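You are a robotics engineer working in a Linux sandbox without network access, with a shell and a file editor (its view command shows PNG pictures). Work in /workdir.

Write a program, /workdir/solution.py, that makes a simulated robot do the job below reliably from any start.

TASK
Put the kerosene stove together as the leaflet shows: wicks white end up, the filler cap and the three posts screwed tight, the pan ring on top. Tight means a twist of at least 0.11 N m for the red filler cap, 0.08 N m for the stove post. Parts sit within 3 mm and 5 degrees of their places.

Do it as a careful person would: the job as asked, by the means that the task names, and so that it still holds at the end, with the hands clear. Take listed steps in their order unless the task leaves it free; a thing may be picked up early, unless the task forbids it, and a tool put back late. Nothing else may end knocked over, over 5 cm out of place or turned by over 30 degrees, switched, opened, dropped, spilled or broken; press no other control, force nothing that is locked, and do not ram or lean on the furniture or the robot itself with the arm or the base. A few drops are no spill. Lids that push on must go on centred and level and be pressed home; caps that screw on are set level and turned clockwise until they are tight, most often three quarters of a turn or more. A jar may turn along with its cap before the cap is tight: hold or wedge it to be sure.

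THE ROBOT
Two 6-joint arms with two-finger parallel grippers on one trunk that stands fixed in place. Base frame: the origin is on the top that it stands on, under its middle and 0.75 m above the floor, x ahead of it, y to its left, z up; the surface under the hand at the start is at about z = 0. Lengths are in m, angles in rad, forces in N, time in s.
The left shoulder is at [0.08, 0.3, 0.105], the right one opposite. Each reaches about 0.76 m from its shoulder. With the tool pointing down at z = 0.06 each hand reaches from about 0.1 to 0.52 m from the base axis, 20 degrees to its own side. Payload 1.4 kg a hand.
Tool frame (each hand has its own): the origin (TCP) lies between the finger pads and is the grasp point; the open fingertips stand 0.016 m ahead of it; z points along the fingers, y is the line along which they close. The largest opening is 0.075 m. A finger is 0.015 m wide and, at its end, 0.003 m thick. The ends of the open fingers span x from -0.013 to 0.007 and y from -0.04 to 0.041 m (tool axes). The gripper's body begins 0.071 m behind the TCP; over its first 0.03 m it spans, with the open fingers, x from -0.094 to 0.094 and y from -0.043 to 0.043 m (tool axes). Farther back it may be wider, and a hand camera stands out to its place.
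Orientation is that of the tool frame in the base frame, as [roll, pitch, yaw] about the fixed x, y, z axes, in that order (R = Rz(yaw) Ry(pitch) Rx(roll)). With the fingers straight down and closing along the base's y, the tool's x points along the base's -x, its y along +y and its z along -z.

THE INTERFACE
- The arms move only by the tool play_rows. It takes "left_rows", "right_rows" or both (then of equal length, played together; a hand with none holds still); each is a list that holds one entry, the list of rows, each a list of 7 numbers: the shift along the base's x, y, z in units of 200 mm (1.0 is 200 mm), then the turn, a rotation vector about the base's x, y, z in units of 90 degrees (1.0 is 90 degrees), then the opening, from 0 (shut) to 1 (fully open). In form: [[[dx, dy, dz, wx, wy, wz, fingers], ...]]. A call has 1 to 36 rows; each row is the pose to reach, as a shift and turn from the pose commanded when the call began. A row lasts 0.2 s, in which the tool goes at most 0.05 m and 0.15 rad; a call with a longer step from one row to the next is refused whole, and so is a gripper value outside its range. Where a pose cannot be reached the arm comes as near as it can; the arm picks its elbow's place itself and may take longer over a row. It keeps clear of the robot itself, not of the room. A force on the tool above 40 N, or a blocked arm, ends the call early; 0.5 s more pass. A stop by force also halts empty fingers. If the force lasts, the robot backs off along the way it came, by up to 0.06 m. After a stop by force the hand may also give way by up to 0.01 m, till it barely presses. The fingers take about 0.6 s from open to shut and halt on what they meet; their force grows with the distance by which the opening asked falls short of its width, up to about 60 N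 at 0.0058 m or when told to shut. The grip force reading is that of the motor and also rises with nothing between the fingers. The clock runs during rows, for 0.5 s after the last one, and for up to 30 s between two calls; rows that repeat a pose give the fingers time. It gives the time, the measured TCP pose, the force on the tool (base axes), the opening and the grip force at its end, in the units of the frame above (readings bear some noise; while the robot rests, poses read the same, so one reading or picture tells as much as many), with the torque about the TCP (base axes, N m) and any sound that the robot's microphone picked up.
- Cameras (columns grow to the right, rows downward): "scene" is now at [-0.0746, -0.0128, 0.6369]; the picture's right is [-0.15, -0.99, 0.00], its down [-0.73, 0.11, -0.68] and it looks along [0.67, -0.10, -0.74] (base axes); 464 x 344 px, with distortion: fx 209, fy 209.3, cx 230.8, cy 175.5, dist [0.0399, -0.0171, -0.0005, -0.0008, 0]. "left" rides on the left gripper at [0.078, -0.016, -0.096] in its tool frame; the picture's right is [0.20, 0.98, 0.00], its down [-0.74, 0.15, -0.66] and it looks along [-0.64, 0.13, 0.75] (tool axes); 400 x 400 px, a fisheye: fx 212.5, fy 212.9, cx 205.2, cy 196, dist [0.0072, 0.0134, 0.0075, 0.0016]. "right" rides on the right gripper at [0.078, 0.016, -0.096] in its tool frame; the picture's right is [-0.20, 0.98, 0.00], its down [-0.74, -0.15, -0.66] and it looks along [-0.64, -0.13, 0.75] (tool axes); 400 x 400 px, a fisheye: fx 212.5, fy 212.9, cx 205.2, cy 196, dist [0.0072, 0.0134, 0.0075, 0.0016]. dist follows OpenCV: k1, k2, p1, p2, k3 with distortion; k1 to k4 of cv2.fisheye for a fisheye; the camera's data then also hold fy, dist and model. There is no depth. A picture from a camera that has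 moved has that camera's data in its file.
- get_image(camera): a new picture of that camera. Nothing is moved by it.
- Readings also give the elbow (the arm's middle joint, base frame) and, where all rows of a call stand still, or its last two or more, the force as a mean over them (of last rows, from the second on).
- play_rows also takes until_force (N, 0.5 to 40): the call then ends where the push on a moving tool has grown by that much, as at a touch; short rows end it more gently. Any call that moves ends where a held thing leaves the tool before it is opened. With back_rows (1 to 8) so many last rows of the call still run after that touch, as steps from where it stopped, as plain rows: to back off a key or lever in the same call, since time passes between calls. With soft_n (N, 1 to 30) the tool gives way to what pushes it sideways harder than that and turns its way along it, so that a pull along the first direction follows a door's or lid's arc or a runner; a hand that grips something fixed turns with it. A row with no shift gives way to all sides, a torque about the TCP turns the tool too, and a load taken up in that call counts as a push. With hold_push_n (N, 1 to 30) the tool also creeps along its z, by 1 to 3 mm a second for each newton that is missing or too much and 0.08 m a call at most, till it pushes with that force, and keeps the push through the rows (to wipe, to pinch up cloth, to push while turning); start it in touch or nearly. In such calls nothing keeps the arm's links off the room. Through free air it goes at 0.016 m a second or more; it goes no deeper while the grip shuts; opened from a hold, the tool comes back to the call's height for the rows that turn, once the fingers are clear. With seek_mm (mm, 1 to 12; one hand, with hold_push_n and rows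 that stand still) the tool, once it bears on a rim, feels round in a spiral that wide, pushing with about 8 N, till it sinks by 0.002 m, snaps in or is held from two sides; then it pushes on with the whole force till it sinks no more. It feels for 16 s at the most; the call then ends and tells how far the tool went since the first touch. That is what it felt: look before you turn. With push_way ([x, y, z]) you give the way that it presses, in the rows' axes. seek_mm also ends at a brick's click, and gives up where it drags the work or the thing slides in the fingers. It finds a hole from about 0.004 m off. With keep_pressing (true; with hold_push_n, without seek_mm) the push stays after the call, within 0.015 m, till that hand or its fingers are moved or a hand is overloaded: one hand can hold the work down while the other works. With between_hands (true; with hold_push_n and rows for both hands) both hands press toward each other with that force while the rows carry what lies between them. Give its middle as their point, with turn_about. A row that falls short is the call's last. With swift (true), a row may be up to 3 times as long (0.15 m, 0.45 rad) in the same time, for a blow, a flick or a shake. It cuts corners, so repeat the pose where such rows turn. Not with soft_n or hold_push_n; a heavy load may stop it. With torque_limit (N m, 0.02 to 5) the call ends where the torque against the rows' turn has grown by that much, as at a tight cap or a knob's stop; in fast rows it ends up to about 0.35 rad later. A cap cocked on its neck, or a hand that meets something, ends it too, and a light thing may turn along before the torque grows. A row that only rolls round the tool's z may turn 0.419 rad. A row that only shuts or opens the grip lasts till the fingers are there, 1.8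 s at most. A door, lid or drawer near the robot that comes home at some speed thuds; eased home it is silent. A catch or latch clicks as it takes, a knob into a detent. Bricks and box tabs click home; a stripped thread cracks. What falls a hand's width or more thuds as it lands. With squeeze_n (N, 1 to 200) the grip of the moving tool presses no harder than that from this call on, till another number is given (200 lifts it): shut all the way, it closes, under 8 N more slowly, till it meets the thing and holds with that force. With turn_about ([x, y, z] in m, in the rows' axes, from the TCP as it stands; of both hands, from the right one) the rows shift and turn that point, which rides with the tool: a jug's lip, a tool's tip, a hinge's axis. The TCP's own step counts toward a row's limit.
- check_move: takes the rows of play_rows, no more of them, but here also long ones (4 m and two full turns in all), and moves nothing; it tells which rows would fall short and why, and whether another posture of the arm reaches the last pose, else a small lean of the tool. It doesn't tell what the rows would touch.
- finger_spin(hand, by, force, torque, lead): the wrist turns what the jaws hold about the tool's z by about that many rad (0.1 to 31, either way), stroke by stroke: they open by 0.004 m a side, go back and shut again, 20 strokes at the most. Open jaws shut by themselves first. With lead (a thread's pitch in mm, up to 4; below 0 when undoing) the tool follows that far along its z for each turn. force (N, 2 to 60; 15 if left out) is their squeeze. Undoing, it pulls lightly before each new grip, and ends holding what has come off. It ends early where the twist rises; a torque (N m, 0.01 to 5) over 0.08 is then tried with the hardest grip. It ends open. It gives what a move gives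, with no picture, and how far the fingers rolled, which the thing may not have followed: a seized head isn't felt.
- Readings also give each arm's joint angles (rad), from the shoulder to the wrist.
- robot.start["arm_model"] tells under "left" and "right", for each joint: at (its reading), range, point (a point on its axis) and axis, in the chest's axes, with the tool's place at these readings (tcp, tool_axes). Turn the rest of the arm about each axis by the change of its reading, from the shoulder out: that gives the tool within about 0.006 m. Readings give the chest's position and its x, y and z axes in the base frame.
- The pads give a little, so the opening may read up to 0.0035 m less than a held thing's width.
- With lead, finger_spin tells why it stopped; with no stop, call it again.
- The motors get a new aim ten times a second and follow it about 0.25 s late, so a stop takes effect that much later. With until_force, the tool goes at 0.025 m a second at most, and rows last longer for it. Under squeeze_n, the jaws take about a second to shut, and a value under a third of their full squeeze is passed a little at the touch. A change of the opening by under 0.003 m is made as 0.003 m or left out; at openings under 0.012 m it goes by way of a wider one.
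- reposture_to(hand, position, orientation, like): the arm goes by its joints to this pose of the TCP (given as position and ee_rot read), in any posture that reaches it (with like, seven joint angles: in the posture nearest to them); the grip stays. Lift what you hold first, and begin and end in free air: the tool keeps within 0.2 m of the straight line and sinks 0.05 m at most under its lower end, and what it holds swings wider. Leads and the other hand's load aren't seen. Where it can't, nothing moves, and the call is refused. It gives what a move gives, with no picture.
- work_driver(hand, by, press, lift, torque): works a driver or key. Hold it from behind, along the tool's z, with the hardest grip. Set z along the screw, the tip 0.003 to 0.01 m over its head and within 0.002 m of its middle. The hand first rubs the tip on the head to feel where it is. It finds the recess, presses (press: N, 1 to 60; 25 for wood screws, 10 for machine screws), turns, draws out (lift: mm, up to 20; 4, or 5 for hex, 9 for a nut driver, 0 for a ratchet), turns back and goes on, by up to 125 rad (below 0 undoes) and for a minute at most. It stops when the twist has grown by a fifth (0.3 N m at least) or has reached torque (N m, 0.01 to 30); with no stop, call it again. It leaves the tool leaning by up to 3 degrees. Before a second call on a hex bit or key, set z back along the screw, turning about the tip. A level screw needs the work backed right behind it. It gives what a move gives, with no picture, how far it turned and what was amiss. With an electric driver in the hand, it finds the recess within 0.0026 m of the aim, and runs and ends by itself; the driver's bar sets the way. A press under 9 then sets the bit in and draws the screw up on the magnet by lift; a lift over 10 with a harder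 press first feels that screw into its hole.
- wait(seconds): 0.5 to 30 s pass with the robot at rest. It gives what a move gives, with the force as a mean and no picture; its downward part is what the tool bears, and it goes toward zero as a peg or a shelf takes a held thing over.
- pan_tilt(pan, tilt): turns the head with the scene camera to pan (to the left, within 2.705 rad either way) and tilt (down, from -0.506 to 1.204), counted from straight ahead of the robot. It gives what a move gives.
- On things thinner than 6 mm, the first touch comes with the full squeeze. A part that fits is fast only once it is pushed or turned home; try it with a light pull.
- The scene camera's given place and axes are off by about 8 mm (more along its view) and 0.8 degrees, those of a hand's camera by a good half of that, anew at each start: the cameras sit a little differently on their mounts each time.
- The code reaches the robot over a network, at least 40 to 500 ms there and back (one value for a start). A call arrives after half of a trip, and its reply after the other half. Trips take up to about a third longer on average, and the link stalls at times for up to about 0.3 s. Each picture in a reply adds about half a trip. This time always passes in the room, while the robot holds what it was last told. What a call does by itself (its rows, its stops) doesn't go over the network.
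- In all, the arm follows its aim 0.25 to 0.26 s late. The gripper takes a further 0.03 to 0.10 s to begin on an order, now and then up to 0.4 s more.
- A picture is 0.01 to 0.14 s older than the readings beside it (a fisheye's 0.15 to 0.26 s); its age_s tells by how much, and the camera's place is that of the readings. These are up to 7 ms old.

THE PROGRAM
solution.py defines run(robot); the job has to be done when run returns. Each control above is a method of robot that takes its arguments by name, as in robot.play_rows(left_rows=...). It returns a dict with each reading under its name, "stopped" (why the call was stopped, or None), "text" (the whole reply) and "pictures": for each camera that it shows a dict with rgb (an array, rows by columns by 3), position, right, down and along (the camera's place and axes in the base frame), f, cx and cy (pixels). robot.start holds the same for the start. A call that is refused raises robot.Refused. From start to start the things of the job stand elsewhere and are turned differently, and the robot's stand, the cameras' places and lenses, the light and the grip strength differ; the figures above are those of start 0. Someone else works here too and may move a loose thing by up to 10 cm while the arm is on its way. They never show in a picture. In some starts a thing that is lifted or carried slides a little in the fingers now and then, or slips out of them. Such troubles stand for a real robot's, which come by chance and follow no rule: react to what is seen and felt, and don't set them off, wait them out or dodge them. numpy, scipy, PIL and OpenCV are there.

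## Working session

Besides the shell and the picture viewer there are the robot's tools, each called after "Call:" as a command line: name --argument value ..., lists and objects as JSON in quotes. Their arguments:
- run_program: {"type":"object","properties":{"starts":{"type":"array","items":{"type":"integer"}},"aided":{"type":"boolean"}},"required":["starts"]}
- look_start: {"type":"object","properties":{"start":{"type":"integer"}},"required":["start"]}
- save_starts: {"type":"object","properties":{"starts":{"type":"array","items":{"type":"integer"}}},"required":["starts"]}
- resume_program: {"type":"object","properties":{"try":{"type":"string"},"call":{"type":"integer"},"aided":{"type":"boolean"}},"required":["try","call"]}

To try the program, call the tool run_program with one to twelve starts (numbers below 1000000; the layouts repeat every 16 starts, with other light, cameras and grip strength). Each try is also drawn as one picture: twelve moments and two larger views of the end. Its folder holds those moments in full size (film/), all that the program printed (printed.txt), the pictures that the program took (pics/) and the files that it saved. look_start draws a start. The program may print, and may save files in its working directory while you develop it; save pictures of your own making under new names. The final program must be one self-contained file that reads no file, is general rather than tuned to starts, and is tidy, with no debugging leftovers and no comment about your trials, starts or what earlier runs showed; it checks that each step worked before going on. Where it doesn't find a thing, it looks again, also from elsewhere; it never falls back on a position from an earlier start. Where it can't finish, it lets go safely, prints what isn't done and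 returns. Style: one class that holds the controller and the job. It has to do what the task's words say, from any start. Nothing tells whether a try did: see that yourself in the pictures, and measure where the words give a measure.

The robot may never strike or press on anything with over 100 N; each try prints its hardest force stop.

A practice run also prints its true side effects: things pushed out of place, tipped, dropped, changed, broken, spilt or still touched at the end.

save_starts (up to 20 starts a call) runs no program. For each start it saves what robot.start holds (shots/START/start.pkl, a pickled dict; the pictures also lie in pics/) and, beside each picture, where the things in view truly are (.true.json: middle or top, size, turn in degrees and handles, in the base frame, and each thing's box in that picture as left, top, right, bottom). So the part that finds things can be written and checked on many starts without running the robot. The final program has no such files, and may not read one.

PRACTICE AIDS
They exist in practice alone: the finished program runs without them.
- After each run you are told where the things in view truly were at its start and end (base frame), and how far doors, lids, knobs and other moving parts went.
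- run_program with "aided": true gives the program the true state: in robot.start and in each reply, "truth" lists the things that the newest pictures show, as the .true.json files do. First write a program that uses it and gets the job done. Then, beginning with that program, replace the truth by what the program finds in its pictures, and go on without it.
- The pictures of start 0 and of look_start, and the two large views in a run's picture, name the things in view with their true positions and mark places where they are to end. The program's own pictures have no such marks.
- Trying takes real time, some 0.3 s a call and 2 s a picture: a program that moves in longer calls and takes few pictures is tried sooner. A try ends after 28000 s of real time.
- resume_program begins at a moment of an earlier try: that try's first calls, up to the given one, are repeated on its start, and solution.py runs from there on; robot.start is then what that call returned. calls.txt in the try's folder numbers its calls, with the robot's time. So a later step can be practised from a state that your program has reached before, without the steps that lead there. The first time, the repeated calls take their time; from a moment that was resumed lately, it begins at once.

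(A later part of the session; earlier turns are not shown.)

```bash
cd /workdir && cat src/e_find.py src/f_parts.py
```

```text
# Finding things

BOARD_LEVEL = 0.009
RACK_LEVEL = 0.027
CERTAIN = 0.4
SYMMETRY = {"post": 60 * DEG, "ring": 120 * DEG}


def board_grid(step):
    """Places on the work top within reach of the arms."""
    return grid((AXES[0], 0.27, step), (AXES[1], 0.52, step))[:, :3] + [0.37, 0, 0]


def find_tank(view, yaw=0.0, span=np.pi):
    """The tank as the scene camera shows it: a green ring round a burner, broken by its neck, studs and lever."""
    red, green, blue = cv2.GaussianBlur(view.rgb, (0, 0), 1).transpose(2, 0, 1)
    paint = np.clip((green - 1.05 * red) / (green + 10) * 5, 0, 1) * (green > 0.85 * blue)
    places = board_grid(0.006) + BOARD_LEVEL * UP
    ring = np.linspace(0, 2 * np.pi, 24, endpoint=False)
    top, burner, beside = [sample(paint, project(view, places[:, None] + polar(r, ring, z))).mean(1)
                           for r, z in ((0.102, 0.058), (0.045, 0.1), (0.15, 0.03))]
    score = top - burner - beside
    if score.max() < 0.2:
        return None
    tank = make_body("tank", yawed(yaw, places[score.argmax()]))
    tank.pose = best_pose(tank, moved(tank.pose, grid((AXES[0], 0.016, 0.002), (AXES[1], 0.016, 0.002))), [view], [], 0.7, 2)
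    trials = tank.pose @ yawed(np.arange(-span, span, 2 * DEG))
    fittings = placed(trials, np.vstack([NECK + polar(0.006, ring[::3]), LEVER, *(STUDS + polar(0.004, ring[::6, None]))]))
    open_to_view = ~hidden(fittings.reshape(-1, 3) + 0.002 * UP, spot(view.pose), [tank]).reshape(len(trials), -1)
    tank.pose = trials[((0.5 - sample(paint, project(view, fittings))) * open_to_view).sum(1).argmax()]
    tank.pose = best_yaw(tank, [view], 8 * DEG, 2)
    fit([view], [tank], [spread(), spread(0.005, rise=0.005, yaw=0.05)], [], (2, 1.5, 1.5))
    tank.pose[2, 3] = BOARD_LEVEL
    return tank


def best_yaw(body, views, span, spacing):
    trials = [make_body(body.kind, body.pose @ yawed(angle)) for angle in np.arange(-span, span, 2 * DEG)]
    scores = [sum(agreement(view, *shown(trial, view, [], spacing), np.eye(4)[None], 0.7)[0] for view in views) for trial in trials]
    return trials[np.argmax(scores)].pose


def register(view, marks, others, span):
    """Corrects a camera's pose, which may be off by the given angle, by the tank and other marks; tells whether it could."""
    right, down = np.pad(view.pose[:3, :2].T, ((0, 0), (3, 0)))
    moves = grid((right, span, 0.5 * DEG), (down, span, 0.5 * DEG), (AXES[2], 0.1 * span, 0.01))
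    marks = [Data(**vars(mark)) for mark in marks]
    world = marks + others
    spreads = [spread(0.12 * span, 0.4 * span), spread()] + [spread(0.0004, 0.002, yaw=0.06)] * (len(marks) - 1)
    view.pose = best_camera(view, moved(view.pose, moves), 2 * (moves ** 2).sum(1) / span ** 2, marks, world, 1.2, 6)
    fit([view], marks, spreads, world, (5, 4, 3, 3, 2))
    angles = np.arange(-2 * span, 2.01 * span, 0.5 * DEG)
    round_tank = marks[0].pose @ yawed(angles) @ inverse(marks[0].pose)
    view.pose = best_camera(view, round_tank @ view.pose, 3 * (angles / span) ** 2, marks, world, 0.8, 3)
    fit([view], marks, spreads, world, (3, 2, 2, 1.5, 1.5))
    return view.matched > max(45, 0.5 * view.visible)


def scan(kind, views, world, places, rot=np.eye(3), blur=1.5):
    """For each place, how well the views agree with a part there that is upright, or turned as given."""
    score = np.zeros(len(places))
    tiles = np.round(places[:, :2] / (0.053 * blur)) @ [1, 100]
    for tile in np.unique(tiles):
        mine = tiles == tile
        body = make_body(kind, make_pose(places[mine].mean(0), rot))
        count = 20
        for view in views:
            points, ways = shown(body, view, world, 5 + 70 * body.shape.radius)
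            visible = in_sight(view, points).sum()
            if visible > 0.3 * len(points):
                score[mine] += agreement(view, points, ways, make_pose(places[mine] - spot(body.pose)), blur)
                count += visible
        score[mine] /= count ** 0.75
    return score


def scan_wicks(views, world, places):
    """For each place, how clearly the views show an upright wick there: a brass tube with an end that isn't brass."""
    total, count = np.zeros(len(places)), 0.12 * len(views)
    for view in views:
        low, high, tip = [sample(view.brass, project(view, places + z * UP)) for z in (0.032, 0.044, 0.058)]
        seen = in_sight(view, places + 0.04 * UP) & ~hidden(places + 0.04 * UP, spot(view.pose), world)
        total += seen * np.minimum(low, high) * (1 - tip)
        count += seen
    return total / count


def certainty(body, views, world):
    """How clearly the views show a part where it is believed to be; from CERTAIN on, it is there."""
    if body.kind == "wick":
        seen, counts = np.zeros(2), np.ones(2)
        for view in views:
            points, brass = wick_probes(body, view, world)
            weights = np.array([brass, ~brass]) * in_sight(view, points) * 0.15 ** 2 / ((points - spot(view.pose)) ** 2).sum(1)
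            seen, counts = seen + weights @ sample(view.brass, project(view, points)), counts + weights.sum(1)
        return (seen / counts) @ [1.5, -1.5]
    visible = sum(in_sight(view, shown(body, view, world)[0]).sum() for view in views)
    return support(body, body.pose[None], views, world, 0.7)[0] / (visible + 10)


def refine(body, views, world, span):
    """Corrects the place of an upright part, which may be off by the given distance."""
    trials = moved(body.pose, grid((AXES[0], span, 0.001), (AXES[1], span, 0.001)))
    body.pose = best_pose(body, trials, views, world, 0.8, 3)
    if body.kind in SYMMETRY:
        body.pose = best_yaw(body, views, SYMMETRY[body.kind] / 2, 3)
    fit(views, [body], [spread(0.001 * (len(views) > 1)) for _ in views] + [spread(0.003, rise=0, yaw=0.03)], world, (3, 2, 1.5))


def find_parts(kind, count, views, world):
    """Up to so many parts of a kind that stand on the board, or in the rack."""
    size, racked = SHAPES[kind].radius, kind == "wick"
    places = board_grid(0.0025 if racked else 0.004) + (BOARD_LEVEL + RACK_LEVEL * racked) * UP
    places = places[distance_to([body for body in world if body.kind != "rack"], places + 0.01 * UP) > min(0.8 * size + 0.004, 0.05)]
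    score = scan_wicks(views, world, places) if racked else scan(kind, views, world, places)
    found = []
    for _ in range(count + 3):
        body = make_body(kind, make_pose(places[score.argmax()]))
        score[np.linalg.norm(places - spot(body.pose), axis=1) < size + 0.018] = -1
        others = world + found + [make_body("rack", raised(body.pose, -RACK_LEVEL))] * racked
        refine(body, [Data(**vars(view)) for view in views], others, 0.004)
        if certainty(body, views, others) > 0.85 * CERTAIN:
            found.append(body)
        if len(found) == count:
            break
    return found


def relief(world):
    """A map of the height of all things, with a pixel for every 2 mm, centred on the robot."""
    heights = np.full((800, 800), BOARD_LEVEL, np.float32)
    for body in world:
        for x, y, _, top, outer, bore in body.shape.solids.T:
            middle = placed(body.pose, np.array([x, y, top]))
            reach = np.hypot(*(np.indices(heights.shape)[::-1] - 400) * 0.002 - middle[:2, None, None])
            heights[(reach < outer + 0.002) & (reach > bore - 0.002) & (heights < middle[2])] = middle[2]
    return heights


def find_fallen(kind, views, world, place):
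    """The likeliest poses of a large part that has fallen near a place, and lies on the board or on other things."""
    heights, spots, guesses = relief(world), board_grid(0.008), []
    spots = spots[np.linalg.norm(spots - place * [1, 1, 0], axis=1) < 0.35]
    for lean, count in ((0, 1), (15, 8), (30, 15), (45, 20), (90, 28)):
        for rot in turn(polar(lean * DEG, np.arange(count) * 2 * np.pi / count)):
            points = spots[:, None] + skin(kind)[:, :3] @ rot.T
            places = spots + np.outer((sample(heights, points[..., :2] / 0.002 + 400, cv2.INTER_NEAREST) - points[..., 2]).max(1), UP)
            score = scan(kind, views, world, places, rot, 2.5)
            guesses.append((score.max(), make_body(kind, make_pose(places[score.argmax()], rot))))
    bodies = [body for _, body in sorted(guesses, key=lambda guess: -guess[0])[:6]]
    for body in bodies:
        track(body, views, world, spread(0.006, 0.1))
        if kind in SYMMETRY:
            body.pose = best_yaw(body, views, SYMMETRY[kind] / 2, 3)
        track(body, views, world, spread(0.002, 0.03))
    return bodies


def calibrate(arm):
    """Finds an arm's errors from its sightings, the joint angles at which its camera's pose is known."""
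    q, poses, doubts = map(np.array, zip(*arm.sightings))
    scales = np.linalg.inv(np.linalg.cholesky(doubts + spread(0.0006, 0.002)))

    def misfit(x):
        arm.errors = USUAL_ERRORS + x.reshape(4, 6) * ERROR_SPREAD
        return np.r_[x, (scales @ move_between(eye_pose(arm, q), poses)[..., None]).ravel()]

    misfit(least_squares(misfit, np.zeros(24), loss="soft_l1", f_scale=2, ftol=1e-4).x)


# Where the hands look from at first: degrees aside of the tank, then the rest of StoveBuilder.posture's arguments.
LOOKOUTS = [(0, 0.27, 0.25, 27, 0, 0), (-14, 0.34, 0.27, 35, 30, 0), (0, 0.37, 0.21, 22, 0, -30),
            (14, 0.40, 0.26, 33, -25, 25), (38, 0.36, 0.22, 25, -35, 0), (45, 0.22, 0.20, 15, -20, 0)]
# Where they look from for a missing thing: degrees outward of straight ahead, reach, height and pitch.
SEARCH_POSTS = [(aside, *rest) for aside in (-55, -30, -5, 20) for rest in ((0.19, 0.19, 12), (0.26, 0.25, 27), (0.35, 0.22, 24))]
# The point between the fingertips that holds things, in the tool frame.
PINCH = np.array([-0.003, 0, 0.008])
# The twist that cap and posts are given, in N m: well over what the task asks for.
TIGHT = 0.18


def way_of_holding(name, height, width, opening, pitches, levels, play, wall=0.0, turns=(0, 0), squeeze=35,
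                   levers=(0.01, 0.003), hover=0.011):
    """How a part is held and put in its place.

    It is pinched at a height, on its axis or on its wall. The levels are those of its foot above the board: where it
    is brought to, where it meets its guide, where the hand stops lowering it and where it is seated. It hovers over its
    guide while it is lined up, and the levers tell how much a lean and a turn count against its play. The turns are
    those of its thread, and those that the fingers may lose on the way.
    """
    over, entry, rest, seat = levels
    return Data(name=name, height=height, width=width, opening=opening, release=(width + opening) / 2, play=play, wall=wall,
                pitches=np.array(pitches) * DEG, over=over, entry=entry, rest=rest, seat=seat, squeeze=squeeze, levers=levers,
                hover=hover, thread=turns[0] * 2 * np.pi, slippage=turns[1] * 2 * np.pi)


HOLDS = {
    "cap": way_of_holding("filler cap", 0.013, 0.029, 0.048, (20, 26, 32), (0.1, 0.072, 0.066, 0.06), 0.0008, turns=(3, 1)),
    "wick": way_of_holding("wick", 0.046, 0.009, 0.027, (20, 25, 30), (0.128, 0.1, 0.08, 0.06), 0.0006),
    "narrow": way_of_holding("narrow sleeve", 0.074, 0.055, 0.073, (22, 28, 34), (0.145, 0.109, 0.1, 0.1), 0.0012),
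    "wide": way_of_holding("wide sleeve", 0.076, 0.0028, 0.022, (34, 39, 45), (0.2, 0.107, 0.1, 0.1), 0.0012, wall=0.048,
                           levers=(0.025, 0.003), hover=0.013),
    "spreader": way_of_holding("flame spreader", 0.021, 0.0145, 0.032, (22, 28, 34), (0.215, 0.185, 0.178, 0.178), 0.001),
    "post": way_of_holding("post", 0.124, 0.015, 0.040, (28, 35, 42, 50), (0.105, 0.0765, 0.069, 0.0636), 0.0007, turns=(4, 0.4)),
    "shield": way_of_holding("heat shield", 0.086, 0.003, 0.022, (42, 46, 50), (0.228, 0.107, 0.1, 0.1), 0.0012, wall=0.0605,
                             squeeze=60, levers=(0.03, 0.003), hover=0.013),
    "ring": way_of_holding("pan ring", 0.014, 0.004, 0.024, (35, 39, 43, 47), (0.243, 0.2156, 0.2017, 0.2017), 0.0007, squeeze=60,
                           levers=(0.037, 0.066), hover=0.018),
}
# The leaflet's steps: each part and its place on the tank.
STEPS = ([("cap", NECK)] + [("wick", WICK_HOLES[i]) for i in (5, 0, 4, 1, 3, 2)]
         + [(kind, np.zeros(3)) for kind in ("narrow", "wide", "spreader")]
         + [("post", stud) for stud in STUDS] + [(kind, np.zeros(3)) for kind in ("shield", "ring")])
```

```bash
cd /workdir && cat src/g_move.py src/h_look.py
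```

```text
class StoveBuilder:
    """Drives both arms and does the job. Steps raise RuntimeError when they can't go on."""

    def __init__(self, robot):
        self.robot = robot
        self.reply = robot.start
        self.arms = [make_arm(robot.start, hand) for hand in ("left", "right")]
        self.chance = np.random.default_rng(0)
        self.tank = None
        self.loose = []
        self.fitted = []

    # Moving the arms

    def other(self, arm):
        return self.arms[arm is self.arms[0]]

    def read(self, reply):
        self.reply = reply
        for arm in self.arms:
            rough = np.array(reply[arm.hand + "_joint angles"])[arm.used]
            arm.q = joints_for(arm, read_pose(reply, arm.hand), rough, as_read=True)[0]
            arm.gap = reply[arm.hand + "_finger_gap"]

    def grips(self, arm, body):
        return 0.55 * HOLDS[body.kind].width < arm.gap < HOLDS[body.kind].width + 0.005

    def play(self, arm, aims, **options):
        """Sets the fingers, then sends joint aims as rows and takes over the readings; tells whether all rows ran."""
        aims = np.clip(aims, arm.limits[0] + 0.012, arm.limits[1] - 0.012)
        aims, arm.ordered = np.vstack([arm.aim] * (1 + (arm.opening != arm.ordered)) + [aims]), arm.opening
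        splits = (effort(arm, aims) / (5.6 if options.get("swift") else 1.9)).astype(int)
        aims = np.vstack([np.linspace(a, b, n + 2)[1:] for a, b, n in zip(aims, aims[1:], splits)])
        for i in range(0, len(aims), 36):
            moves = move_between(chain(arm, arm.aim)[0], chain(arm, aims[i:i + 36])[0]) / np.repeat([0.2, np.pi / 2], 3)
            rows = np.c_[moves, np.full(len(moves), arm.opening / FULL_GAP)]
            reply = self.robot.play_rows(**{arm.hand + "_rows": [rows.tolist()]}, **options)
            self.read(reply)
            if arm.held and arm.ordered == 0 and not self.grips(arm, arm.held):
                name, arm.held, arm.aim = HOLDS[arm.held.kind].name, None, arm.q if reply["stopped"] else aims[i:i + 36][-1]
                raise RuntimeError(f"the {name} slipped out of the {arm.hand} hand")
            if any("out of reach" in key for key in reply):
                arm.aim, arm.adrift, arm.caution = arm.q, True, min(arm.caution + 0.008, 0.016)
                self.regain(arm)
                return False
            if reply["stopped"]:
                arm.aim, arm.adrift = arm.q, False
                return False
            arm.aim = aims[i:i + 36][-1]
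        return True

    def regain(self, arm):
        """After a row has fallen short, makes the pose as read the commanded one again, if the robot allows it here."""
        try:
            reply = self.robot.reposture_to(hand=arm.hand, position=self.reply[arm.hand + "_position"],
                                            orientation=self.reply[arm.hand + "_ee_rot"], like=self.reply[arm.hand + "_joint angles"])
        except self.robot.Refused:
            return
        arm.aim, arm.adrift = arm.q, False
        self.read(reply)

    def follow(self, arm, path, pace, free=True, **options):
        """Moves along a dense path of joint angles, easing in and out and leading each joint by its friction."""
        reached = np.r_[0, np.cumsum(effort(arm, path) + 1e-9)]
        rows = np.arange(int(reached[-1] / pace + 4.6)) + 0.5
        done = np.r_[0, np.cumsum(np.minimum(1, np.minimum(rows / 3, rows[::-1] / 4)))]
        path = np.stack([np.interp(done / done[-1] * reached[-1], reached, angle) for angle in path.T], 1)
        speed = np.diff(path, axis=0)
        way = np.tanh(speed / (0.1 * np.abs(speed).max(1, keepdims=True) + 1e-9))
        aims = np.vstack([path[1:] + FRICTION * way, [path[-1] + FRICTION * way[-1]] * 2, path[-1]]) + arm.droop
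        if not self.play(arm, np.vstack([(arm.aim + aims[0]) / 2, aims]), **options):
            return False
        slid = free & (np.abs(way[-2:].mean(0)) > 0.9) & (np.abs(path[-1] - path[0]) > 0.04)
        arm.droop += 0.4 * slid * np.clip(path[-1] - arm.q, -0.04, 0.04)
        return True

    def trace(self, arm, poses, pace, **options):
        path, margin = joints_for(arm, poses, arm.q)
        if margin[1:].min() < -0.03:
            raise RuntimeError(f"the {arm.hand} hand can't reach its goal")
        return self.follow(arm, path, pace, **options)

    def glide(self, arm, goal, pace=0.5, **options):
        """Moves the tool in a straight line."""
        now = tool_pose(arm)
        return self.trace(arm, moved(now, np.outer(np.linspace(0, 1, 12), move_between(now, goal))), pace, **options)

    def lift(self, arm, height):
        """Raises the tool straight up, as nearly as the joints allow."""
        self.follow(arm, joints_for(arm, raised(tool_pose(arm), np.linspace(0, height, 8)), arm.q)[0], 0.6)

    def settle(self, arm, goal, point, tolerance, levers=(0.01, 0.003)):
        """Brings a point of the tool over its goal by short kicks that break single joints loose."""
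        weight = np.r_[1, 1, 0.15, levers[0], levers]
        choices = np.array(list(np.ndindex((2,) * 6)))[1:]
        for kicks in range(10):
            now, pivots, axes = true_chain(arm, arm.q)
            miss = weight * move_between(now @ make_pose(point), goal @ make_pose(point))
            if np.linalg.norm(miss) < tolerance * (1 + 0.08 * kicks):
                return
            slopes = weight[:, None] * jacobian(placed(now, point), pivots, axes) * choices[:, None]
            back = slopes.transpose(0, 2, 1)
            steps = np.linalg.solve(back @ slopes + 0.015 ** 2 * AXES, back @ miss[:, None])[..., 0]
            left = miss - (slopes @ steps[..., None])[..., 0]
            risk = (left ** 2).sum(1) + ((slopes * (KICK_SCATTER + 0.3 * np.abs(steps[:, None]))) ** 2).sum((1, 2))
            step = np.clip(steps[risk.argmin()], -0.03, 0.03) * choices[risk.argmin()]
            way, before = np.sign(step), arm.q
            side = ((way > 0) * 1, np.arange(6))
            kick = way * (FRICTION + arm.stiction[side]) + step + np.clip(step, -0.008, 0.008)
            if not self.play(arm, before + arm.droop + np.array([kick, step])):
                return
            short = np.clip(way * (step - (arm.q - before)), -0.005, 0.005)
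            stuck = (way != 0) & (way * (arm.q - before) < 0.0007)
            arm.stiction[side] = np.clip(arm.stiction[side] + 0.7 * short + 0.002 * stuck, 0, STICTION + 0.015)

    def set_fingers(self, arm, opening, **options):
        arm.opening = min(opening, FULL_GAP)
        self.play(arm, arm.aim[None], **options)

    # Keeping clear

    def world(self):
        return [self.tank] + self.fitted + self.loose

    def balls(self, arm, gap):
        """Balls that stand for the hand and for what it holds, in the tool frame."""
        local = hand_balls(arm, gap)
        if arm.held:
            points = skin(arm.held.kind)
            local = np.vstack([local, np.c_[placed(arm.grip, points[:, :3]), points[:, 3]]])
        return local

    def room(self, arm, q, local, ignore=None):
        """For a stack of joint angles, the distance from the arm to the nearest thing."""
        middles, radii = arm_balls(arm, q, local)
        points = middles.reshape(-1, 3)
        gaps = np.minimum(distance_to([body for body in self.world() if body is not ignore], points),
                          points[:, 2] - BOARD_LEVEL + 0.02 * (ignore is not None))
        return np.minimum((gaps.reshape(middles.shape[:-1]) - radii).min(-1), self_room(arm, q) + 0.002 - arm.caution)

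    def elbow_room(self, arm, q, local, other_q):
        """The same, counting the other arm at its given joint angles too."""
        other = self.other(arm)
        middles, radii = arm_balls(arm, q, local, 0.07 + arm.caution)
        far_middles, far_radii = arm_balls(other, other_q, self.balls(other, other.gap)[::2], 0.07 + arm.caution)
        gaps = (cdist(middles.reshape(-1, 3), far_middles) - far_radii).min(1) - 0.02
        return np.minimum((gaps.reshape(middles.shape[:-1]) - radii).min(-1), self.room(arm, q, local))

    def travel(self, arm, goal):
        """Goes to a tool pose along a curve that is bent until it keeps clear of everything."""
        end, margin = joints_for(arm, goal)
        if margin < 0:
            raise RuntimeError(f"the {arm.hand} hand can't reach its goal")
        local, other_q = self.balls(arm, max(arm.gap, arm.opening)), self.other(arm).q
        t = np.linspace(0, 1, 25)[:, None]
        line = arm.q + t * (end - arm.q)
        swell = np.c_[3 * t * (1 - t) ** 2, 3 * t ** 2 * (1 - t)]
        ends = self.elbow_room(arm, line[[0, -1]], local, other_q)
        rise = 0.04 * min(1, np.abs(end - arm.q).max())
        wanted = np.minimum(0.028, np.minimum(ends[0] + 2 * rise * t[:, 0], ends[1] + 2 * rise * (1 - t[:, 0])))
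        bulges, width = np.zeros((1, 2, 6)), np.array([0.5, 0.5, 0.6, 0.5, 0.2, 0.2])
        for attempt in range(100):
            paths = line + swell @ bulges
            lack = np.maximum(wanted - self.elbow_room(arm, paths, local, other_q), 0)
            beyond = np.maximum(0.02 - leeway(arm, paths[:, 2:-2]), 0).sum(1)
            best = (1e4 * (lack ** 2).sum(1) + 100 * beyond + 0.2 * (bulges ** 2).sum((1, 2))).argmin()
            if lack[best].max() < 0.004 + 0.0004 * min(attempt, 30) and beyond[best] == 0:
                break
            steps = self.chance.normal(size=(30, 2, 6)) * width
            bulges = bulges[best] + steps * np.linspace(0, 1, 30)[:, None, None] if attempt % 25 < 24 else 2 * steps
        else:
            raise RuntimeError(f"the {arm.hand} hand finds no clear way")
        if not self.follow(arm, paths[best], 1.5):
            raise RuntimeError(f"the {arm.hand} hand was stopped on its way")
        if arm.adrift:
            self.regain(arm)

    def bearing(self, arm, place):
        way = place - arm.pivots[0]
        return np.arctan2(way[..., 1], way[..., 0])

    def posture(self, arm, heading, reach, height, pitch, swing=0.0, roll=0.0):
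        """A tool pose given round the arm's base; the last three angles are in degrees, mirrored for the right arm."""
        place = arm.pivots[0] * [1, 1, 0] + polar(reach, heading, height)
        return pointing(place, heading + arm.side * swing * DEG, pitch * DEG) @ yawed(arm.side * roll * DEG)

    def park(self, arm):
        goal = self.posture(arm, 0.0, 0.26, 0.25, 30, -25)
        if np.abs(move_between(tool_pose(arm), goal)).max() > 0.05:
            self.travel(arm, goal)

    def make_way(self, arm, pose, clearance=0.04):
        """Parks the other arm if it is near a pose that this one is about to take."""
        q, local = joints_for(arm, pose)[0], self.balls(arm, FULL_GAP)
        if self.elbow_room(arm, q, local, self.other(arm).q) < min(self.room(arm, q, local), clearance):
            self.park(self.other(arm))

    # Looking

    def look(self, arm):
        """A picture from a hand's camera, with both hands masked."""
        view = make_view(self.robot.get_image(camera=arm.hand)["pictures"][arm.hand])
        view.pose, view.arm, view.q = eye_pose(arm), arm, arm.q
        for each in self.arms:
            for corners in hand_pieces(each):
                cover(view, corners)
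        return view

    def learn_arms(self):
        """Finds the tank, then measures each arm's errors from pictures of it; returns those pictures."""
        self.tank = find_tank(make_view(self.robot.start["pictures"]["scene"]))
        for arm in self.arms:
            now = tool_pose(arm)
            self.glide(arm, pointing(spot(now) + 0.1 * UP, self.bearing(arm, spot(now)), 25 * DEG), 0.7)
        if self.tank is None:
            raise RuntimeError("the tank isn't in sight")
        views = []
        for arm in self.arms:
            arm.opening = FULL_GAP
            for aside, *posture in LOOKOUTS:
                heading = self.bearing(arm, spot(self.tank.pose)) + arm.side * aside * DEG
                self.travel(arm, self.posture(arm, heading, *posture))
                view = self.look(arm)
                views.append(view)
                if register(view, [self.tank], [], (4 if arm.sightings else 9) * DEG):
                    arm.sightings.append((arm.q, view.pose, view.doubt))
                    calibrate(arm)
            if len(arm.sightings) < 4:
                raise RuntimeError(f"the {arm.hand} camera doesn't make out the tank")
        for view in views:
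            view.pose = eye_pose(view.arm, view.q)
        return views

    def add_loose(self, bodies):
        self.loose += bodies
        self.loose += [make_body("rack", raised(body.pose, -RACK_LEVEL)) for body in bodies if body.kind == "wick"]

    def survey(self, views):
        for kind in ("ring", "shield", "wide", "narrow", "spreader", "post", "cap", "wick"):
            self.add_loose(find_parts(kind, sum(step[0] == kind for step in STEPS), views, self.world()))

    def look_round(self, place):
        """Yields more and more pictures of the board, first from where a place is seen best."""
        posts = [(arm, self.posture(arm, arm.side * aside * DEG, *rest)) for arm in self.arms for aside, *rest in SEARCH_POSTS]
        posts.sort(key=lambda post: np.linalg.norm((placed(post[1], np.array([-0.06, 0, 0.1])) - place)[:2]))
        views = []
        for arm, pose in posts[:14]:
            if not arm.held and self.room(arm, joints_for(arm, pose)[0], hand_balls(arm, FULL_GAP)) > 0.02:
                arm.opening = FULL_GAP
                self.make_way(arm, pose)
                self.travel(arm, pose)
                views.append(self.look(arm))
                yield views

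    def look_for(self, kind, place):
        """Searches the board for a part that isn't where it was; returns a list of what it found."""
        for views in self.look_round(place):
            found = find_parts(kind, 1, views, self.world()) if len(views) in (2, 4, 7, 11) else []
            if found:
                self.add_loose(found)
                return found
        return []

    def watch(self, arm, plan, other_q):
        """Brings a free hand's camera to where it sees a part's site from the side, across the other camera's view."""
        focus = placed(self.tank.pose, spot(plan.site) + HOLDS[plan.body.kind].entry * UP)
        turns, backs, ups, pitches = grid((AXES[0], 60, 15), (AXES[1], 0.045, 0.03), (AXES[2], 0.06, 0.03), (AXES[3], 15, 10))[:, :4].T
        headings = self.bearing(arm, focus) + turns * DEG
        poses = pointing(focus + polar(-0.12 - backs, headings, 0.08 + ups), headings, (35 + pitches) * DEG)
        poses = np.concatenate([tool_pose(arm)[None], poses])
        q, margin = joints_for(arm, poses)
        eyes = eye_pose(arm, q)
        sight = focus - spot(eyes)
        local = (sight[:, None] @ poses[:, :3, :3])[:, 0]
        crossing = np.abs(np.cross(unit(sight * [1, 1, 0]), unit((focus - spot(eye_pose(self.other(arm), other_q[0]))) * [1, 1, 0]))[:, 2])
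        score = (crossing - 6 * np.linalg.norm(sight, axis=1) + np.minimum(0.5 * unit(-sight)[:, 2], 0.3)
                 - 0.1 * np.maximum(np.abs(np.arctan2(-local[:, 0], local[:, 2]) / DEG - 16) - 9, 0)
                 - 0.1 * np.maximum(np.abs(np.arctan2(local[:, 1], local[:, 2]) / DEG) - 25, 0) - 10 * np.maximum(0.15 - margin, 0))
        score[0] += 0.3
        best = np.argsort(-score)[:150]
        local = self.balls(arm, FULL_GAP)
        score = score[best] - 100 * np.maximum(0.02 - np.min([self.elbow_room(arm, q[best], local, each) for each in other_q], 0), 0)
        round_focus = focus + polar(0.012, np.arange(8) * np.pi / 4, 0.003)
        score -= [2 * hidden(round_focus, eye, self.world()).mean() for eye in spot(eyes[best])]
        if best[score.argmax()] > 0:
            arm.opening = FULL_GAP
            self.make_way(arm, poses[best[score.argmax()]], 0.025)
            self.travel(arm, poses[best[score.argmax()]])

    def see_stove(self, arm, part=None, span=1.5 * DEG):
        """A picture from a hand whose camera's pose is corrected by the stove's outline, of which a part may hide some."""
        view = self.look(arm)
        marks, screens = [self.tank], [body for body in [part] + [each.held for each in self.arms] if body]
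        for body in self.fitted:
            vague = body.kind == "wick" or body.kind == "post" and distance_to([body], spot(view.pose)[None]) < 0.06
            (screens if vague else marks).append(body)
        view.sure = register(view, marks, self.loose + [make_body(body.kind, body.pose, 0.003) for body in screens], span)
        if not view.sure:
            view.pose, view.doubt = eye_pose(arm), spread(0.003, 0.004)
        return view

    def shift_stove(self, pose):
        """Takes the tank, with all that is fitted to it, to stand at a new place and yaw."""
        change = yawed(yaw_of(pose), np.r_[spot(pose)[:2], BOARD_LEVEL]) @ inverse(self.tank.pose)
        for body in [self.tank] + self.fitted:
            body.pose = change @ body.pose

    def follow_stove(self, views):
        """Takes up the stove's creep, as far as corrected pictures show it."""
        poses = [eye_pose(view.arm, view.q) @ inverse(view.pose) @ self.tank.pose for view in views if view.sure]
        self.shift_stove(moved(self.tank.pose, np.sum([move_between(self.tank.pose, pose) for pose in poses + [self.tank.pose]], 0) / (len(poses) + 0.5)))

    def find_stove(self):
        """Finds the stove anew with the scene camera, from behind both hands."""
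        for arm in self.arms:
            self.park(arm)
        views = [self.see_stove(arm) for arm in self.arms]
        if not any(view.sure for view in views):
            tank = find_tank(make_view(self.robot.get_image(camera="scene")["pictures"]["scene"]), yaw_of(self.tank.pose), 45 * DEG)
            if tank is None:
                raise RuntimeError("the tank isn't in sight")
            self.shift_stove(tank.pose)
            views = [self.see_stove(arm, span=4 * DEG) for arm in self.arms]
        self.follow_stove(views)

    def grip_spread(self, arm):
        """The covariance of a held part's pose: it slides and swings between the fingers more easily than across them."""
        tool, hold = tool_pose(arm), HOLDS[arm.held.kind]
        lever = spot(arm.held.pose) - placed(tool, PINCH)
        shifts = np.pad(tool[:3, :3].T, ((0, 0), (0, 3))) * [[0.0018], [0.0012], [0.0018]]
        swings = np.c_[np.cross(tool[:3, :3].T, lever), tool[:3, :3].T] * [[0.006 + 0.2 * hold.wall], [0.02], [0.006 + 0.2 * hold.wall]]
        return shifts.T @ shifts + swings.T @ swings

    def find_held(self, arm, before, behind):
        """Measures the hand and its part beside the stove, with both hands' cameras.

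        The part's edges are those that its own hand's camera had before too, and that the other didn't have behind it.
        """
        body = arm.held
        body.pose = tool_pose(arm) @ arm.grip
        own, side = self.see_stove(arm), self.see_stove(self.other(arm))
        if not (own.sure or side.sure):
            raise RuntimeError("the stove isn't where it was")
        arm.bias = own.pose @ inverse(eye_pose(arm)) @ arm.bias
        own.grain = own.grain * (0.35 + 0.65 * shared_edges(own, before))
        side.grain = side.grain * (1 - 0.8 * shared_edges(side, behind))
        body.pose = tool_pose(arm) @ arm.grip
        carry = AXES.copy()
        carry[:3, 3:] = np.cross(spot(own.pose) - spot(body.pose), np.eye(3)).T
        hand_spread = 2 * carry @ own.doubt @ carry.T
        track(body, [own, side], self.world(), self.grip_spread(arm))
        arm.grip = inverse(tool_pose(arm)) @ body.pose
        if side.sure:
            track(body, [side], self.world(), hand_spread)
            arm.bias = body.pose @ inverse(tool_pose(arm) @ arm.grip) @ arm.bias
        return own, side
```

```bash
cd /workdir && cat src/i_hand.py src/j_job.py
```

```text
    # Handling parts

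    def ease(self, arm, poses, heights, gap, ignore=None):
        """How well the hand can take each of the poses and come down to it: clear of things and of its joints' limits."""
        q, margin = joints_for(arm, raised(poses[..., None, :, :], np.array(heights)))
        room = np.full(margin.shape, -1.0)
        room[margin > 0] = self.room(arm, q[margin > 0], hand_balls(arm, gap), ignore)
        room, margin, roll = room.min(-1), margin.min(-1), np.abs(q[..., 5]).max(-1)
        return (np.minimum(room / 0.015, 1) + 2 * np.minimum(room / 0.004 - 1, 0) - 0.1 * roll ** 2
                + np.minimum(margin, 0.3) + 4 * np.minimum(margin - 0.2, 0) + 20 * np.minimum(margin - 0.08, 0))

    def plan(self, arm, body, site):
        """The best way for an arm to take a part and to put it at its site: the grip, and how both are turned."""
        hold = HOLDS[body.kind]
        turns = yawed(np.arange(0, 2 * np.pi - 0.01, SYMMETRY.get(body.kind, 10 * DEG)))
        sites = site @ (turns if body.kind == "ring" else yawed(np.arange(36) * 10 * DEG))
        if body.kind == "ring":
            spots = [(polar(0.058, FINS[0], hold.height), FINS[0] + flip) for flip in (0, np.pi)]
        else:
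            spots = [([0, side * hold.wall, hold.height], 0.0) for side in ((-1, 1) if hold.wall else (0,))]
        options = []
        for pitch in hold.pitches:
            for place, heading in spots:
                grip = pointing(place, heading, pitch) @ make_pose(-PINCH)
                taking = self.ease(arm, body.pose @ turns @ grip, (0, 0.04), hold.opening, body)
                putting = self.ease(arm, self.tank.pose @ sites @ grip, (hold.rest, hold.entry + 0.01, hold.over), hold.release, body)
                sweep = 0
                if hold.thread:
                    turning = self.ease(arm, self.tank.pose @ sites @ grip, (hold.seat, hold.rest), hold.release, body)
                    wide, short = [np.min([np.roll(turning, k) for k in range(-n, n + 1)], 0) for n in (6, 3)]
                    putting, sweep = np.minimum(putting, np.maximum(wide, short - 0.8)), (wide > short - 0.8) * 60 + 60
                best = putting.argmax()
                score = min(taking.max(), putting[best]) + 0.2 * (taking.max() + putting[best]) + min(2 * arm.side * spot(body.pose)[1], 0.2)
                options.append(Data(score=score, arm=arm, body=body, grip=grip, turn=turns[taking.argmax()], site=sites[best],
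                                    sweep=np.broadcast_to(sweep, len(sites))[best] * DEG, screwed=False, tries=0))
        return max(options, key=lambda option: option.score)

    def pick(self, plan):
        """Grips a loose part."""
        arm, body, hold = plan.arm, plan.body, HOLDS[plan.body.kind]
        body.pose = body.pose @ plan.turn
        arm.opening = hold.opening
        self.make_way(arm, body.pose @ plan.grip)
        self.travel(arm, raised(body.pose @ plan.grip, 0.04))
        view = self.look(arm)
        track(body, [view], self.world(), spread(0.0018, 0.001, rise=0.0005, yaw=0.03 * (body.kind in SYMMETRY)))
        if certainty(body, [view], self.world()) < CERTAIN:
            self.forget(body)
            raise RuntimeError(f"the {hold.name} isn't where it was")
        body.origin, goal = body.pose, body.pose @ plan.grip
        self.glide(arm, raised(goal, 0.002), 0.5)
        self.settle(arm, goal, PINCH, 0.0018)
        self.set_fingers(arm, 0.0, squeeze_n=hold.squeeze)
        self.forget(body)
        if not self.grips(arm, body):
            raise RuntimeError(f"the {arm.hand} hand missed the {hold.name}")
        slip = move_between(inverse(plan.grip), inverse(tool_pose(arm)) @ body.pose)
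        arm.held, arm.grip = body, moved(inverse(plan.grip), slip * [1, 0, 1, 0, 1, 0])

    def lift_clear(self, arm):
        """Raises the held part off the board, out of the rack or off the stove."""
        foot = within(self.tank.pose, spot(tool_pose(arm) @ arm.grip))
        level = HOLDS[arm.held.kind].over if np.hypot(*foot[:2]) < 0.12 else spot(arm.held.origin)[2] - BOARD_LEVEL + 0.045
        self.lift(arm, max(level - foot[2], 0.005))

    def goal(self, arm, site, level):
        """The tool's pose that brings the held part's foot to a level over its site."""
        return self.tank.pose @ raised(site, level) @ inverse(arm.grip)

    def dip(self, arm, q, depth):
        """The joint angles that lower the part by the shoulder alone, which keeps it in line better than all joints do."""
        pose, pivots, axes = true_chain(arm, q)
        return q - AXES[1] * depth / jacobian(spot(pose @ arm.grip), pivots, axes)[2, 1]

    def lower(self, arm, level):
        """Dips the held part's foot to a level above the board."""
        height = within(self.tank.pose, spot(tool_pose(arm) @ arm.grip))[2]
        self.follow(arm, np.array([arm.q, self.dip(arm, arm.q, height - level)]), 0.15, free=False)

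    def line_up(self, arm, site, backdrops):
        """Brings the held part to where a dip takes it into its guide."""
        hold = HOLDS[arm.held.kind]
        for _ in range(4):
            self.find_held(arm, *backdrops)
            height = np.clip(within(self.tank.pose, spot(arm.held.pose))[2] - hold.entry, hold.hover - 0.006, hold.hover)
            goal = tool_pose(arm, self.dip(arm, joints_for(arm, self.goal(arm, site, hold.entry), arm.q)[0], -height))
            miss = np.linalg.norm(move_between(arm.held.pose, goal @ arm.grip) * [1, 1, 0.5, 0.05, 0.05, 0.02])
            if miss > 0.006:
                self.glide(arm, goal, 0.3)
            self.settle(arm, goal, spot(arm.grip), hold.play, hold.levers)
            if miss < 0.002 + hold.play:
                return

    def put(self, plan):
        """Brings the held part to its site and lowers it onto its guide."""
        arm, body, site, hold = plan.arm, plan.body, plan.site, HOLDS[plan.body.kind]
        stops = joints_for(arm, np.array([self.goal(arm, site, level) for level in (hold.entry, hold.over)]))[0]
        self.watch(self.other(arm), plan, stops)
        behind = self.see_stove(self.other(arm))
        self.follow_stove([behind])
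        self.travel(arm, self.goal(arm, site, hold.over))
        body.pose = tool_pose(arm) @ arm.grip
        before = self.see_stove(arm)
        if not (before.sure or self.see_stove(self.other(arm)).sure):
            raise RuntimeError("the stove isn't where it was")
        if hold.over > hold.entry + 0.04:
            before.pose = eye_pose(arm)
            track(body, [before], self.world(), self.grip_spread(arm))
            arm.grip = inverse(tool_pose(arm)) @ body.pose
        body.turned, depth = 0.0, hold.entry - hold.rest
        for _ in range(4):
            aside = moved(site, np.r_[polar(0.0004 * min(plan.tries, 4), 2.4 * plan.tries), 0, 0, 0])
            plan.tries += 1
            self.glide(arm, self.goal(arm, aside, hold.entry + hold.hover), 0.5)
            self.line_up(arm, aside, (before, behind))
            self.lower(arm, hold.entry - 0.006)
            self.glide(arm, self.goal(arm, aside, hold.rest - 0.003), 0.3, free=False)
            self.find_held(arm, before, behind)
            miss = move_between(raised(site, hold.entry), inverse(self.tank.pose) @ body.pose)
            if -miss[2] > max(0.4 * depth, depth - 0.008) and np.hypot(*miss[:2]) < 0.007:
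                return
        raise RuntimeError(f"the {hold.name} won't go on")

    def let_go(self, arm, opening):
        arm.held = None
        self.set_fingers(arm, opening)
        self.lift(arm, 0.04)
        arm.bias = np.eye(4)

    def set_down(self, arm):
        """Puts the held part back where it was taken from."""
        body, arm.bias = arm.held, np.eye(4)
        goal = body.origin @ inverse(arm.grip)
        self.make_way(arm, goal)
        self.travel(arm, raised(goal, 0.04))
        self.glide(arm, raised(goal, 0.01), 0.4)
        self.settle(arm, raised(goal, 0.01), spot(arm.grip), 0.001, (0.03, 0.003))
        self.lower(arm, spot(body.origin)[2] - BOARD_LEVEL - 0.002)
        body.pose = body.origin
        self.loose.append(body)
        self.let_go(arm, HOLDS[body.kind].opening)

    def swing(self, plan, end, pace, **options):
        """Swings the hand round a screwed part's axis, to an angle from the middle of its sweep; tells how far it went."""
        def angle():
            return yaw_of(inverse(self.tank.pose @ plan.site) @ tool_pose(plan.arm) @ plan.arm.grip)

        hold, start = HOLDS[plan.body.kind], angle()
        level = np.interp(plan.body.turned, [0, hold.thread], [hold.rest, hold.seat])
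        goals = self.goal(plan.arm, plan.site @ yawed(np.linspace(start, end, 16)), level)
        self.trace(plan.arm, goals, pace, free=False, **options)
        return start - angle()

    def stroke(self, plan, sweep, pace, **options):
        """Turns a part clockwise, with a new grip unless it has just been set on; tells how far the hand went."""
        arm, body, hold = plan.arm, plan.body, HOLDS[plan.body.kind]
        if body.turned:
            arm.opening = hold.release
            self.swing(plan, sweep / 2, 3.2, swift=True)
        arm.opening = 0.0
        angle = self.swing(plan, -sweep / 2, pace, **options)
        body.turned += max(angle, 0.05)
        if not self.grips(arm, body):
            raise RuntimeError(f"the {arm.hand} hand has lost its grip on the {hold.name}")
        return angle

    def screw(self, plan):
        """Runs a part down its thread with a light grip, and turns it on with a firm one until the twist rises.

        Joint friction can mimic that rise, above all as a stroke sets out. So two short strokes without a limit follow,
        in which the firm grip slides round the tight part.
        """
        body, hold = plan.body, HOLDS[plan.body.kind]
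        self.park(self.other(plan.arm))
        plan.arm.held = None
        self.loose.append(body)
        while body.turned + plan.sweep < hold.thread - 10 * DEG:
            self.stroke(plan, plan.sweep, 2.4, swift=True, squeeze_n=15)
        while body.turned < hold.thread + hold.slippage:
            angle = self.stroke(plan, plan.sweep if body.turned < hold.thread else 60 * DEG, 1.2, squeeze_n=30, torque_limit=TIGHT)
            if "torque" in str(self.reply["stopped"]):
                self.stroke(plan, hold.slippage / 6, 1.2, squeeze_n=30)
                if angle > 10 * DEG:
                    break
        self.stroke(plan, hold.slippage / 6, 1.2, squeeze_n=30)
        plan.screwed = True

    # The job

    def forget(self, body):
        self.loose = [other for other in self.loose if other is not body]

    def lacks(self, kind):
        bodies = self.world() + [arm.held for arm in self.arms if arm.held]
        return sum(body.kind == kind for body in bodies) < sum(step[0] == kind for step in STEPS)

    def near(self, place, site, distance):
        return np.hypot(*within(self.tank.pose @ site, place)[:2]) < distance

    def check_seat(self, plan):
        """Looks for a part at its site. It counts as fitted if it sits right, and as loose if it is there otherwise."""
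        body, hold = plan.body, HOLDS[plan.body.kind]
        self.forget(body)
        seat = body.pose = self.tank.pose @ raised(plan.site, hold.seat)
        views = [self.see_stove(arm, body) for arm in self.arms]
        track(body, views, self.world(), spread(0.0012, 0.012, rise=0.003, yaw=0.2 * (body.kind == "post")))
        miss = move_between(seat, body.pose)
        if certainty(body, views, self.world()) < CERTAIN:
            print(f"the {hold.name} isn't at its site")
            return False
        lean = np.hypot(*miss[3:5])
        faults = miss[2] > 0.003, miss[2] + lean * body.shape.radius > 0.005, lean > 4 * DEG, np.hypot(*miss[:2]) > 0.007
        if any(faults) or (hold.thread and not plan.screwed):
            print(f"the {hold.name} isn't home")
            body.turned *= not plan.screwed
            self.loose.append(body)
            return False
        body.pose = moved(seat, miss * ([0, 0, 0, 0, 0, 1] if hold.thread else [1, 1, 1, 0, 0, 0]))
        self.fitted.append(body)
        self.follow_stove(views)
        return True

    def choose(self, kind, site, last_seen):
        """The best plan for the next part of a kind; one that is at the site already comes first."""
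        found = self.look_for(kind, last_seen) if self.lacks(kind) else []
        bodies = [body for body in self.loose if body.kind == kind]
        if not bodies:
            raise RuntimeError(f"no {HOLDS[kind].name} is to be found")
        there = [body for body in bodies if self.near(spot(body.pose), site, 0.015)]
        plan = max((self.plan(arm, body, site) for arm in self.arms for body in there or found or bodies), key=lambda plan: plan.score)
        plan.on_thread = bool(there and HOLDS[kind].thread)
        if plan.on_thread:
            plan.body.pose, plan.turn = self.tank.pose @ raised(plan.site, within(self.tank.pose, spot(plan.body.pose))[2]), np.eye(4)
        return plan

    def back_off(self, plan):
        """Gets clear after a mishap and makes sure of where the stove is."""
        arm = plan.arm
        if arm.held:
            self.lift_clear(arm)
        elif arm.opening == 0 or spot(tool_pose(arm))[2] < 0.2:
            self.let_go(arm, max(arm.opening, HOLDS[plan.body.kind].release))
        arm.bias = np.eye(4)
        self.find_stove()

    def mount(self, kind, site):
        """Fetches a part of a kind and fits it at its site, with a few tries."""
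        hold, plan, last_seen = HOLDS[kind], None, spot(self.tank.pose)
        stands_well = SHAPES[kind].radius > SHAPES[kind].height / 4
        for attempt in range(7):
            try:
                if plan:
                    last_seen = spot(tool_pose(plan.arm))
                    self.back_off(plan)
                    if attempt in (2, 4) and plan.arm.held and stands_well:
                        self.set_down(plan.arm)
                    if self.lacks(kind) and self.near(last_seen, site, 0.09):
                        self.watch(plan.arm, plan, self.other(plan.arm).q[None])
                        if self.check_seat(plan):
                            return
                if not (plan and plan.arm.held):
                    plan = self.choose(kind, site, last_seen)
                    self.pick(plan)
                    if not plan.on_thread:
                        self.lift_clear(plan.arm)
                if not plan.on_thread:
                    self.put(plan)
                if hold.thread:
                    self.screw(plan)
                self.let_go(plan.arm, hold.release)
                if self.check_seat(plan):
                    return
            except (RuntimeError, self.robot.Refused) as trouble:
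                print(trouble)
        raise RuntimeError(f"the {hold.name} can't be fitted")

    def withdraw(self, arm):
        """Leaves a hand empty and clear of the stove."""
        for attempt in range(3):
            try:
                if attempt:
                    self.lift(arm, 0.02)
                if arm.held:
                    self.set_down(arm)
                elif arm.opening == 0:
                    self.let_go(arm, arm.gap + 0.012)
                return self.park(arm)
            except (RuntimeError, self.robot.Refused) as trouble:
                print(trouble)

    def build(self):
        """Does the leaflet's steps in their order, and says which are left if one of them fails."""
        try:
            self.survey(self.learn_arms())
            for kind, place in STEPS:
                self.mount(kind, make_pose(place * [1, 1, 0]))
        except (RuntimeError, self.robot.Refused) as trouble:
            print(f"Stopped: {trouble}. Not fitted:", ", ".join(HOLDS[kind].name for kind, _ in STEPS[len(self.fitted):]))
        else:
            print("The stove is assembled.")
        for arm in self.arms if self.tank else ():
            self.withdraw(arm)


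def run(robot):
    StoveBuilder(robot).build()
```

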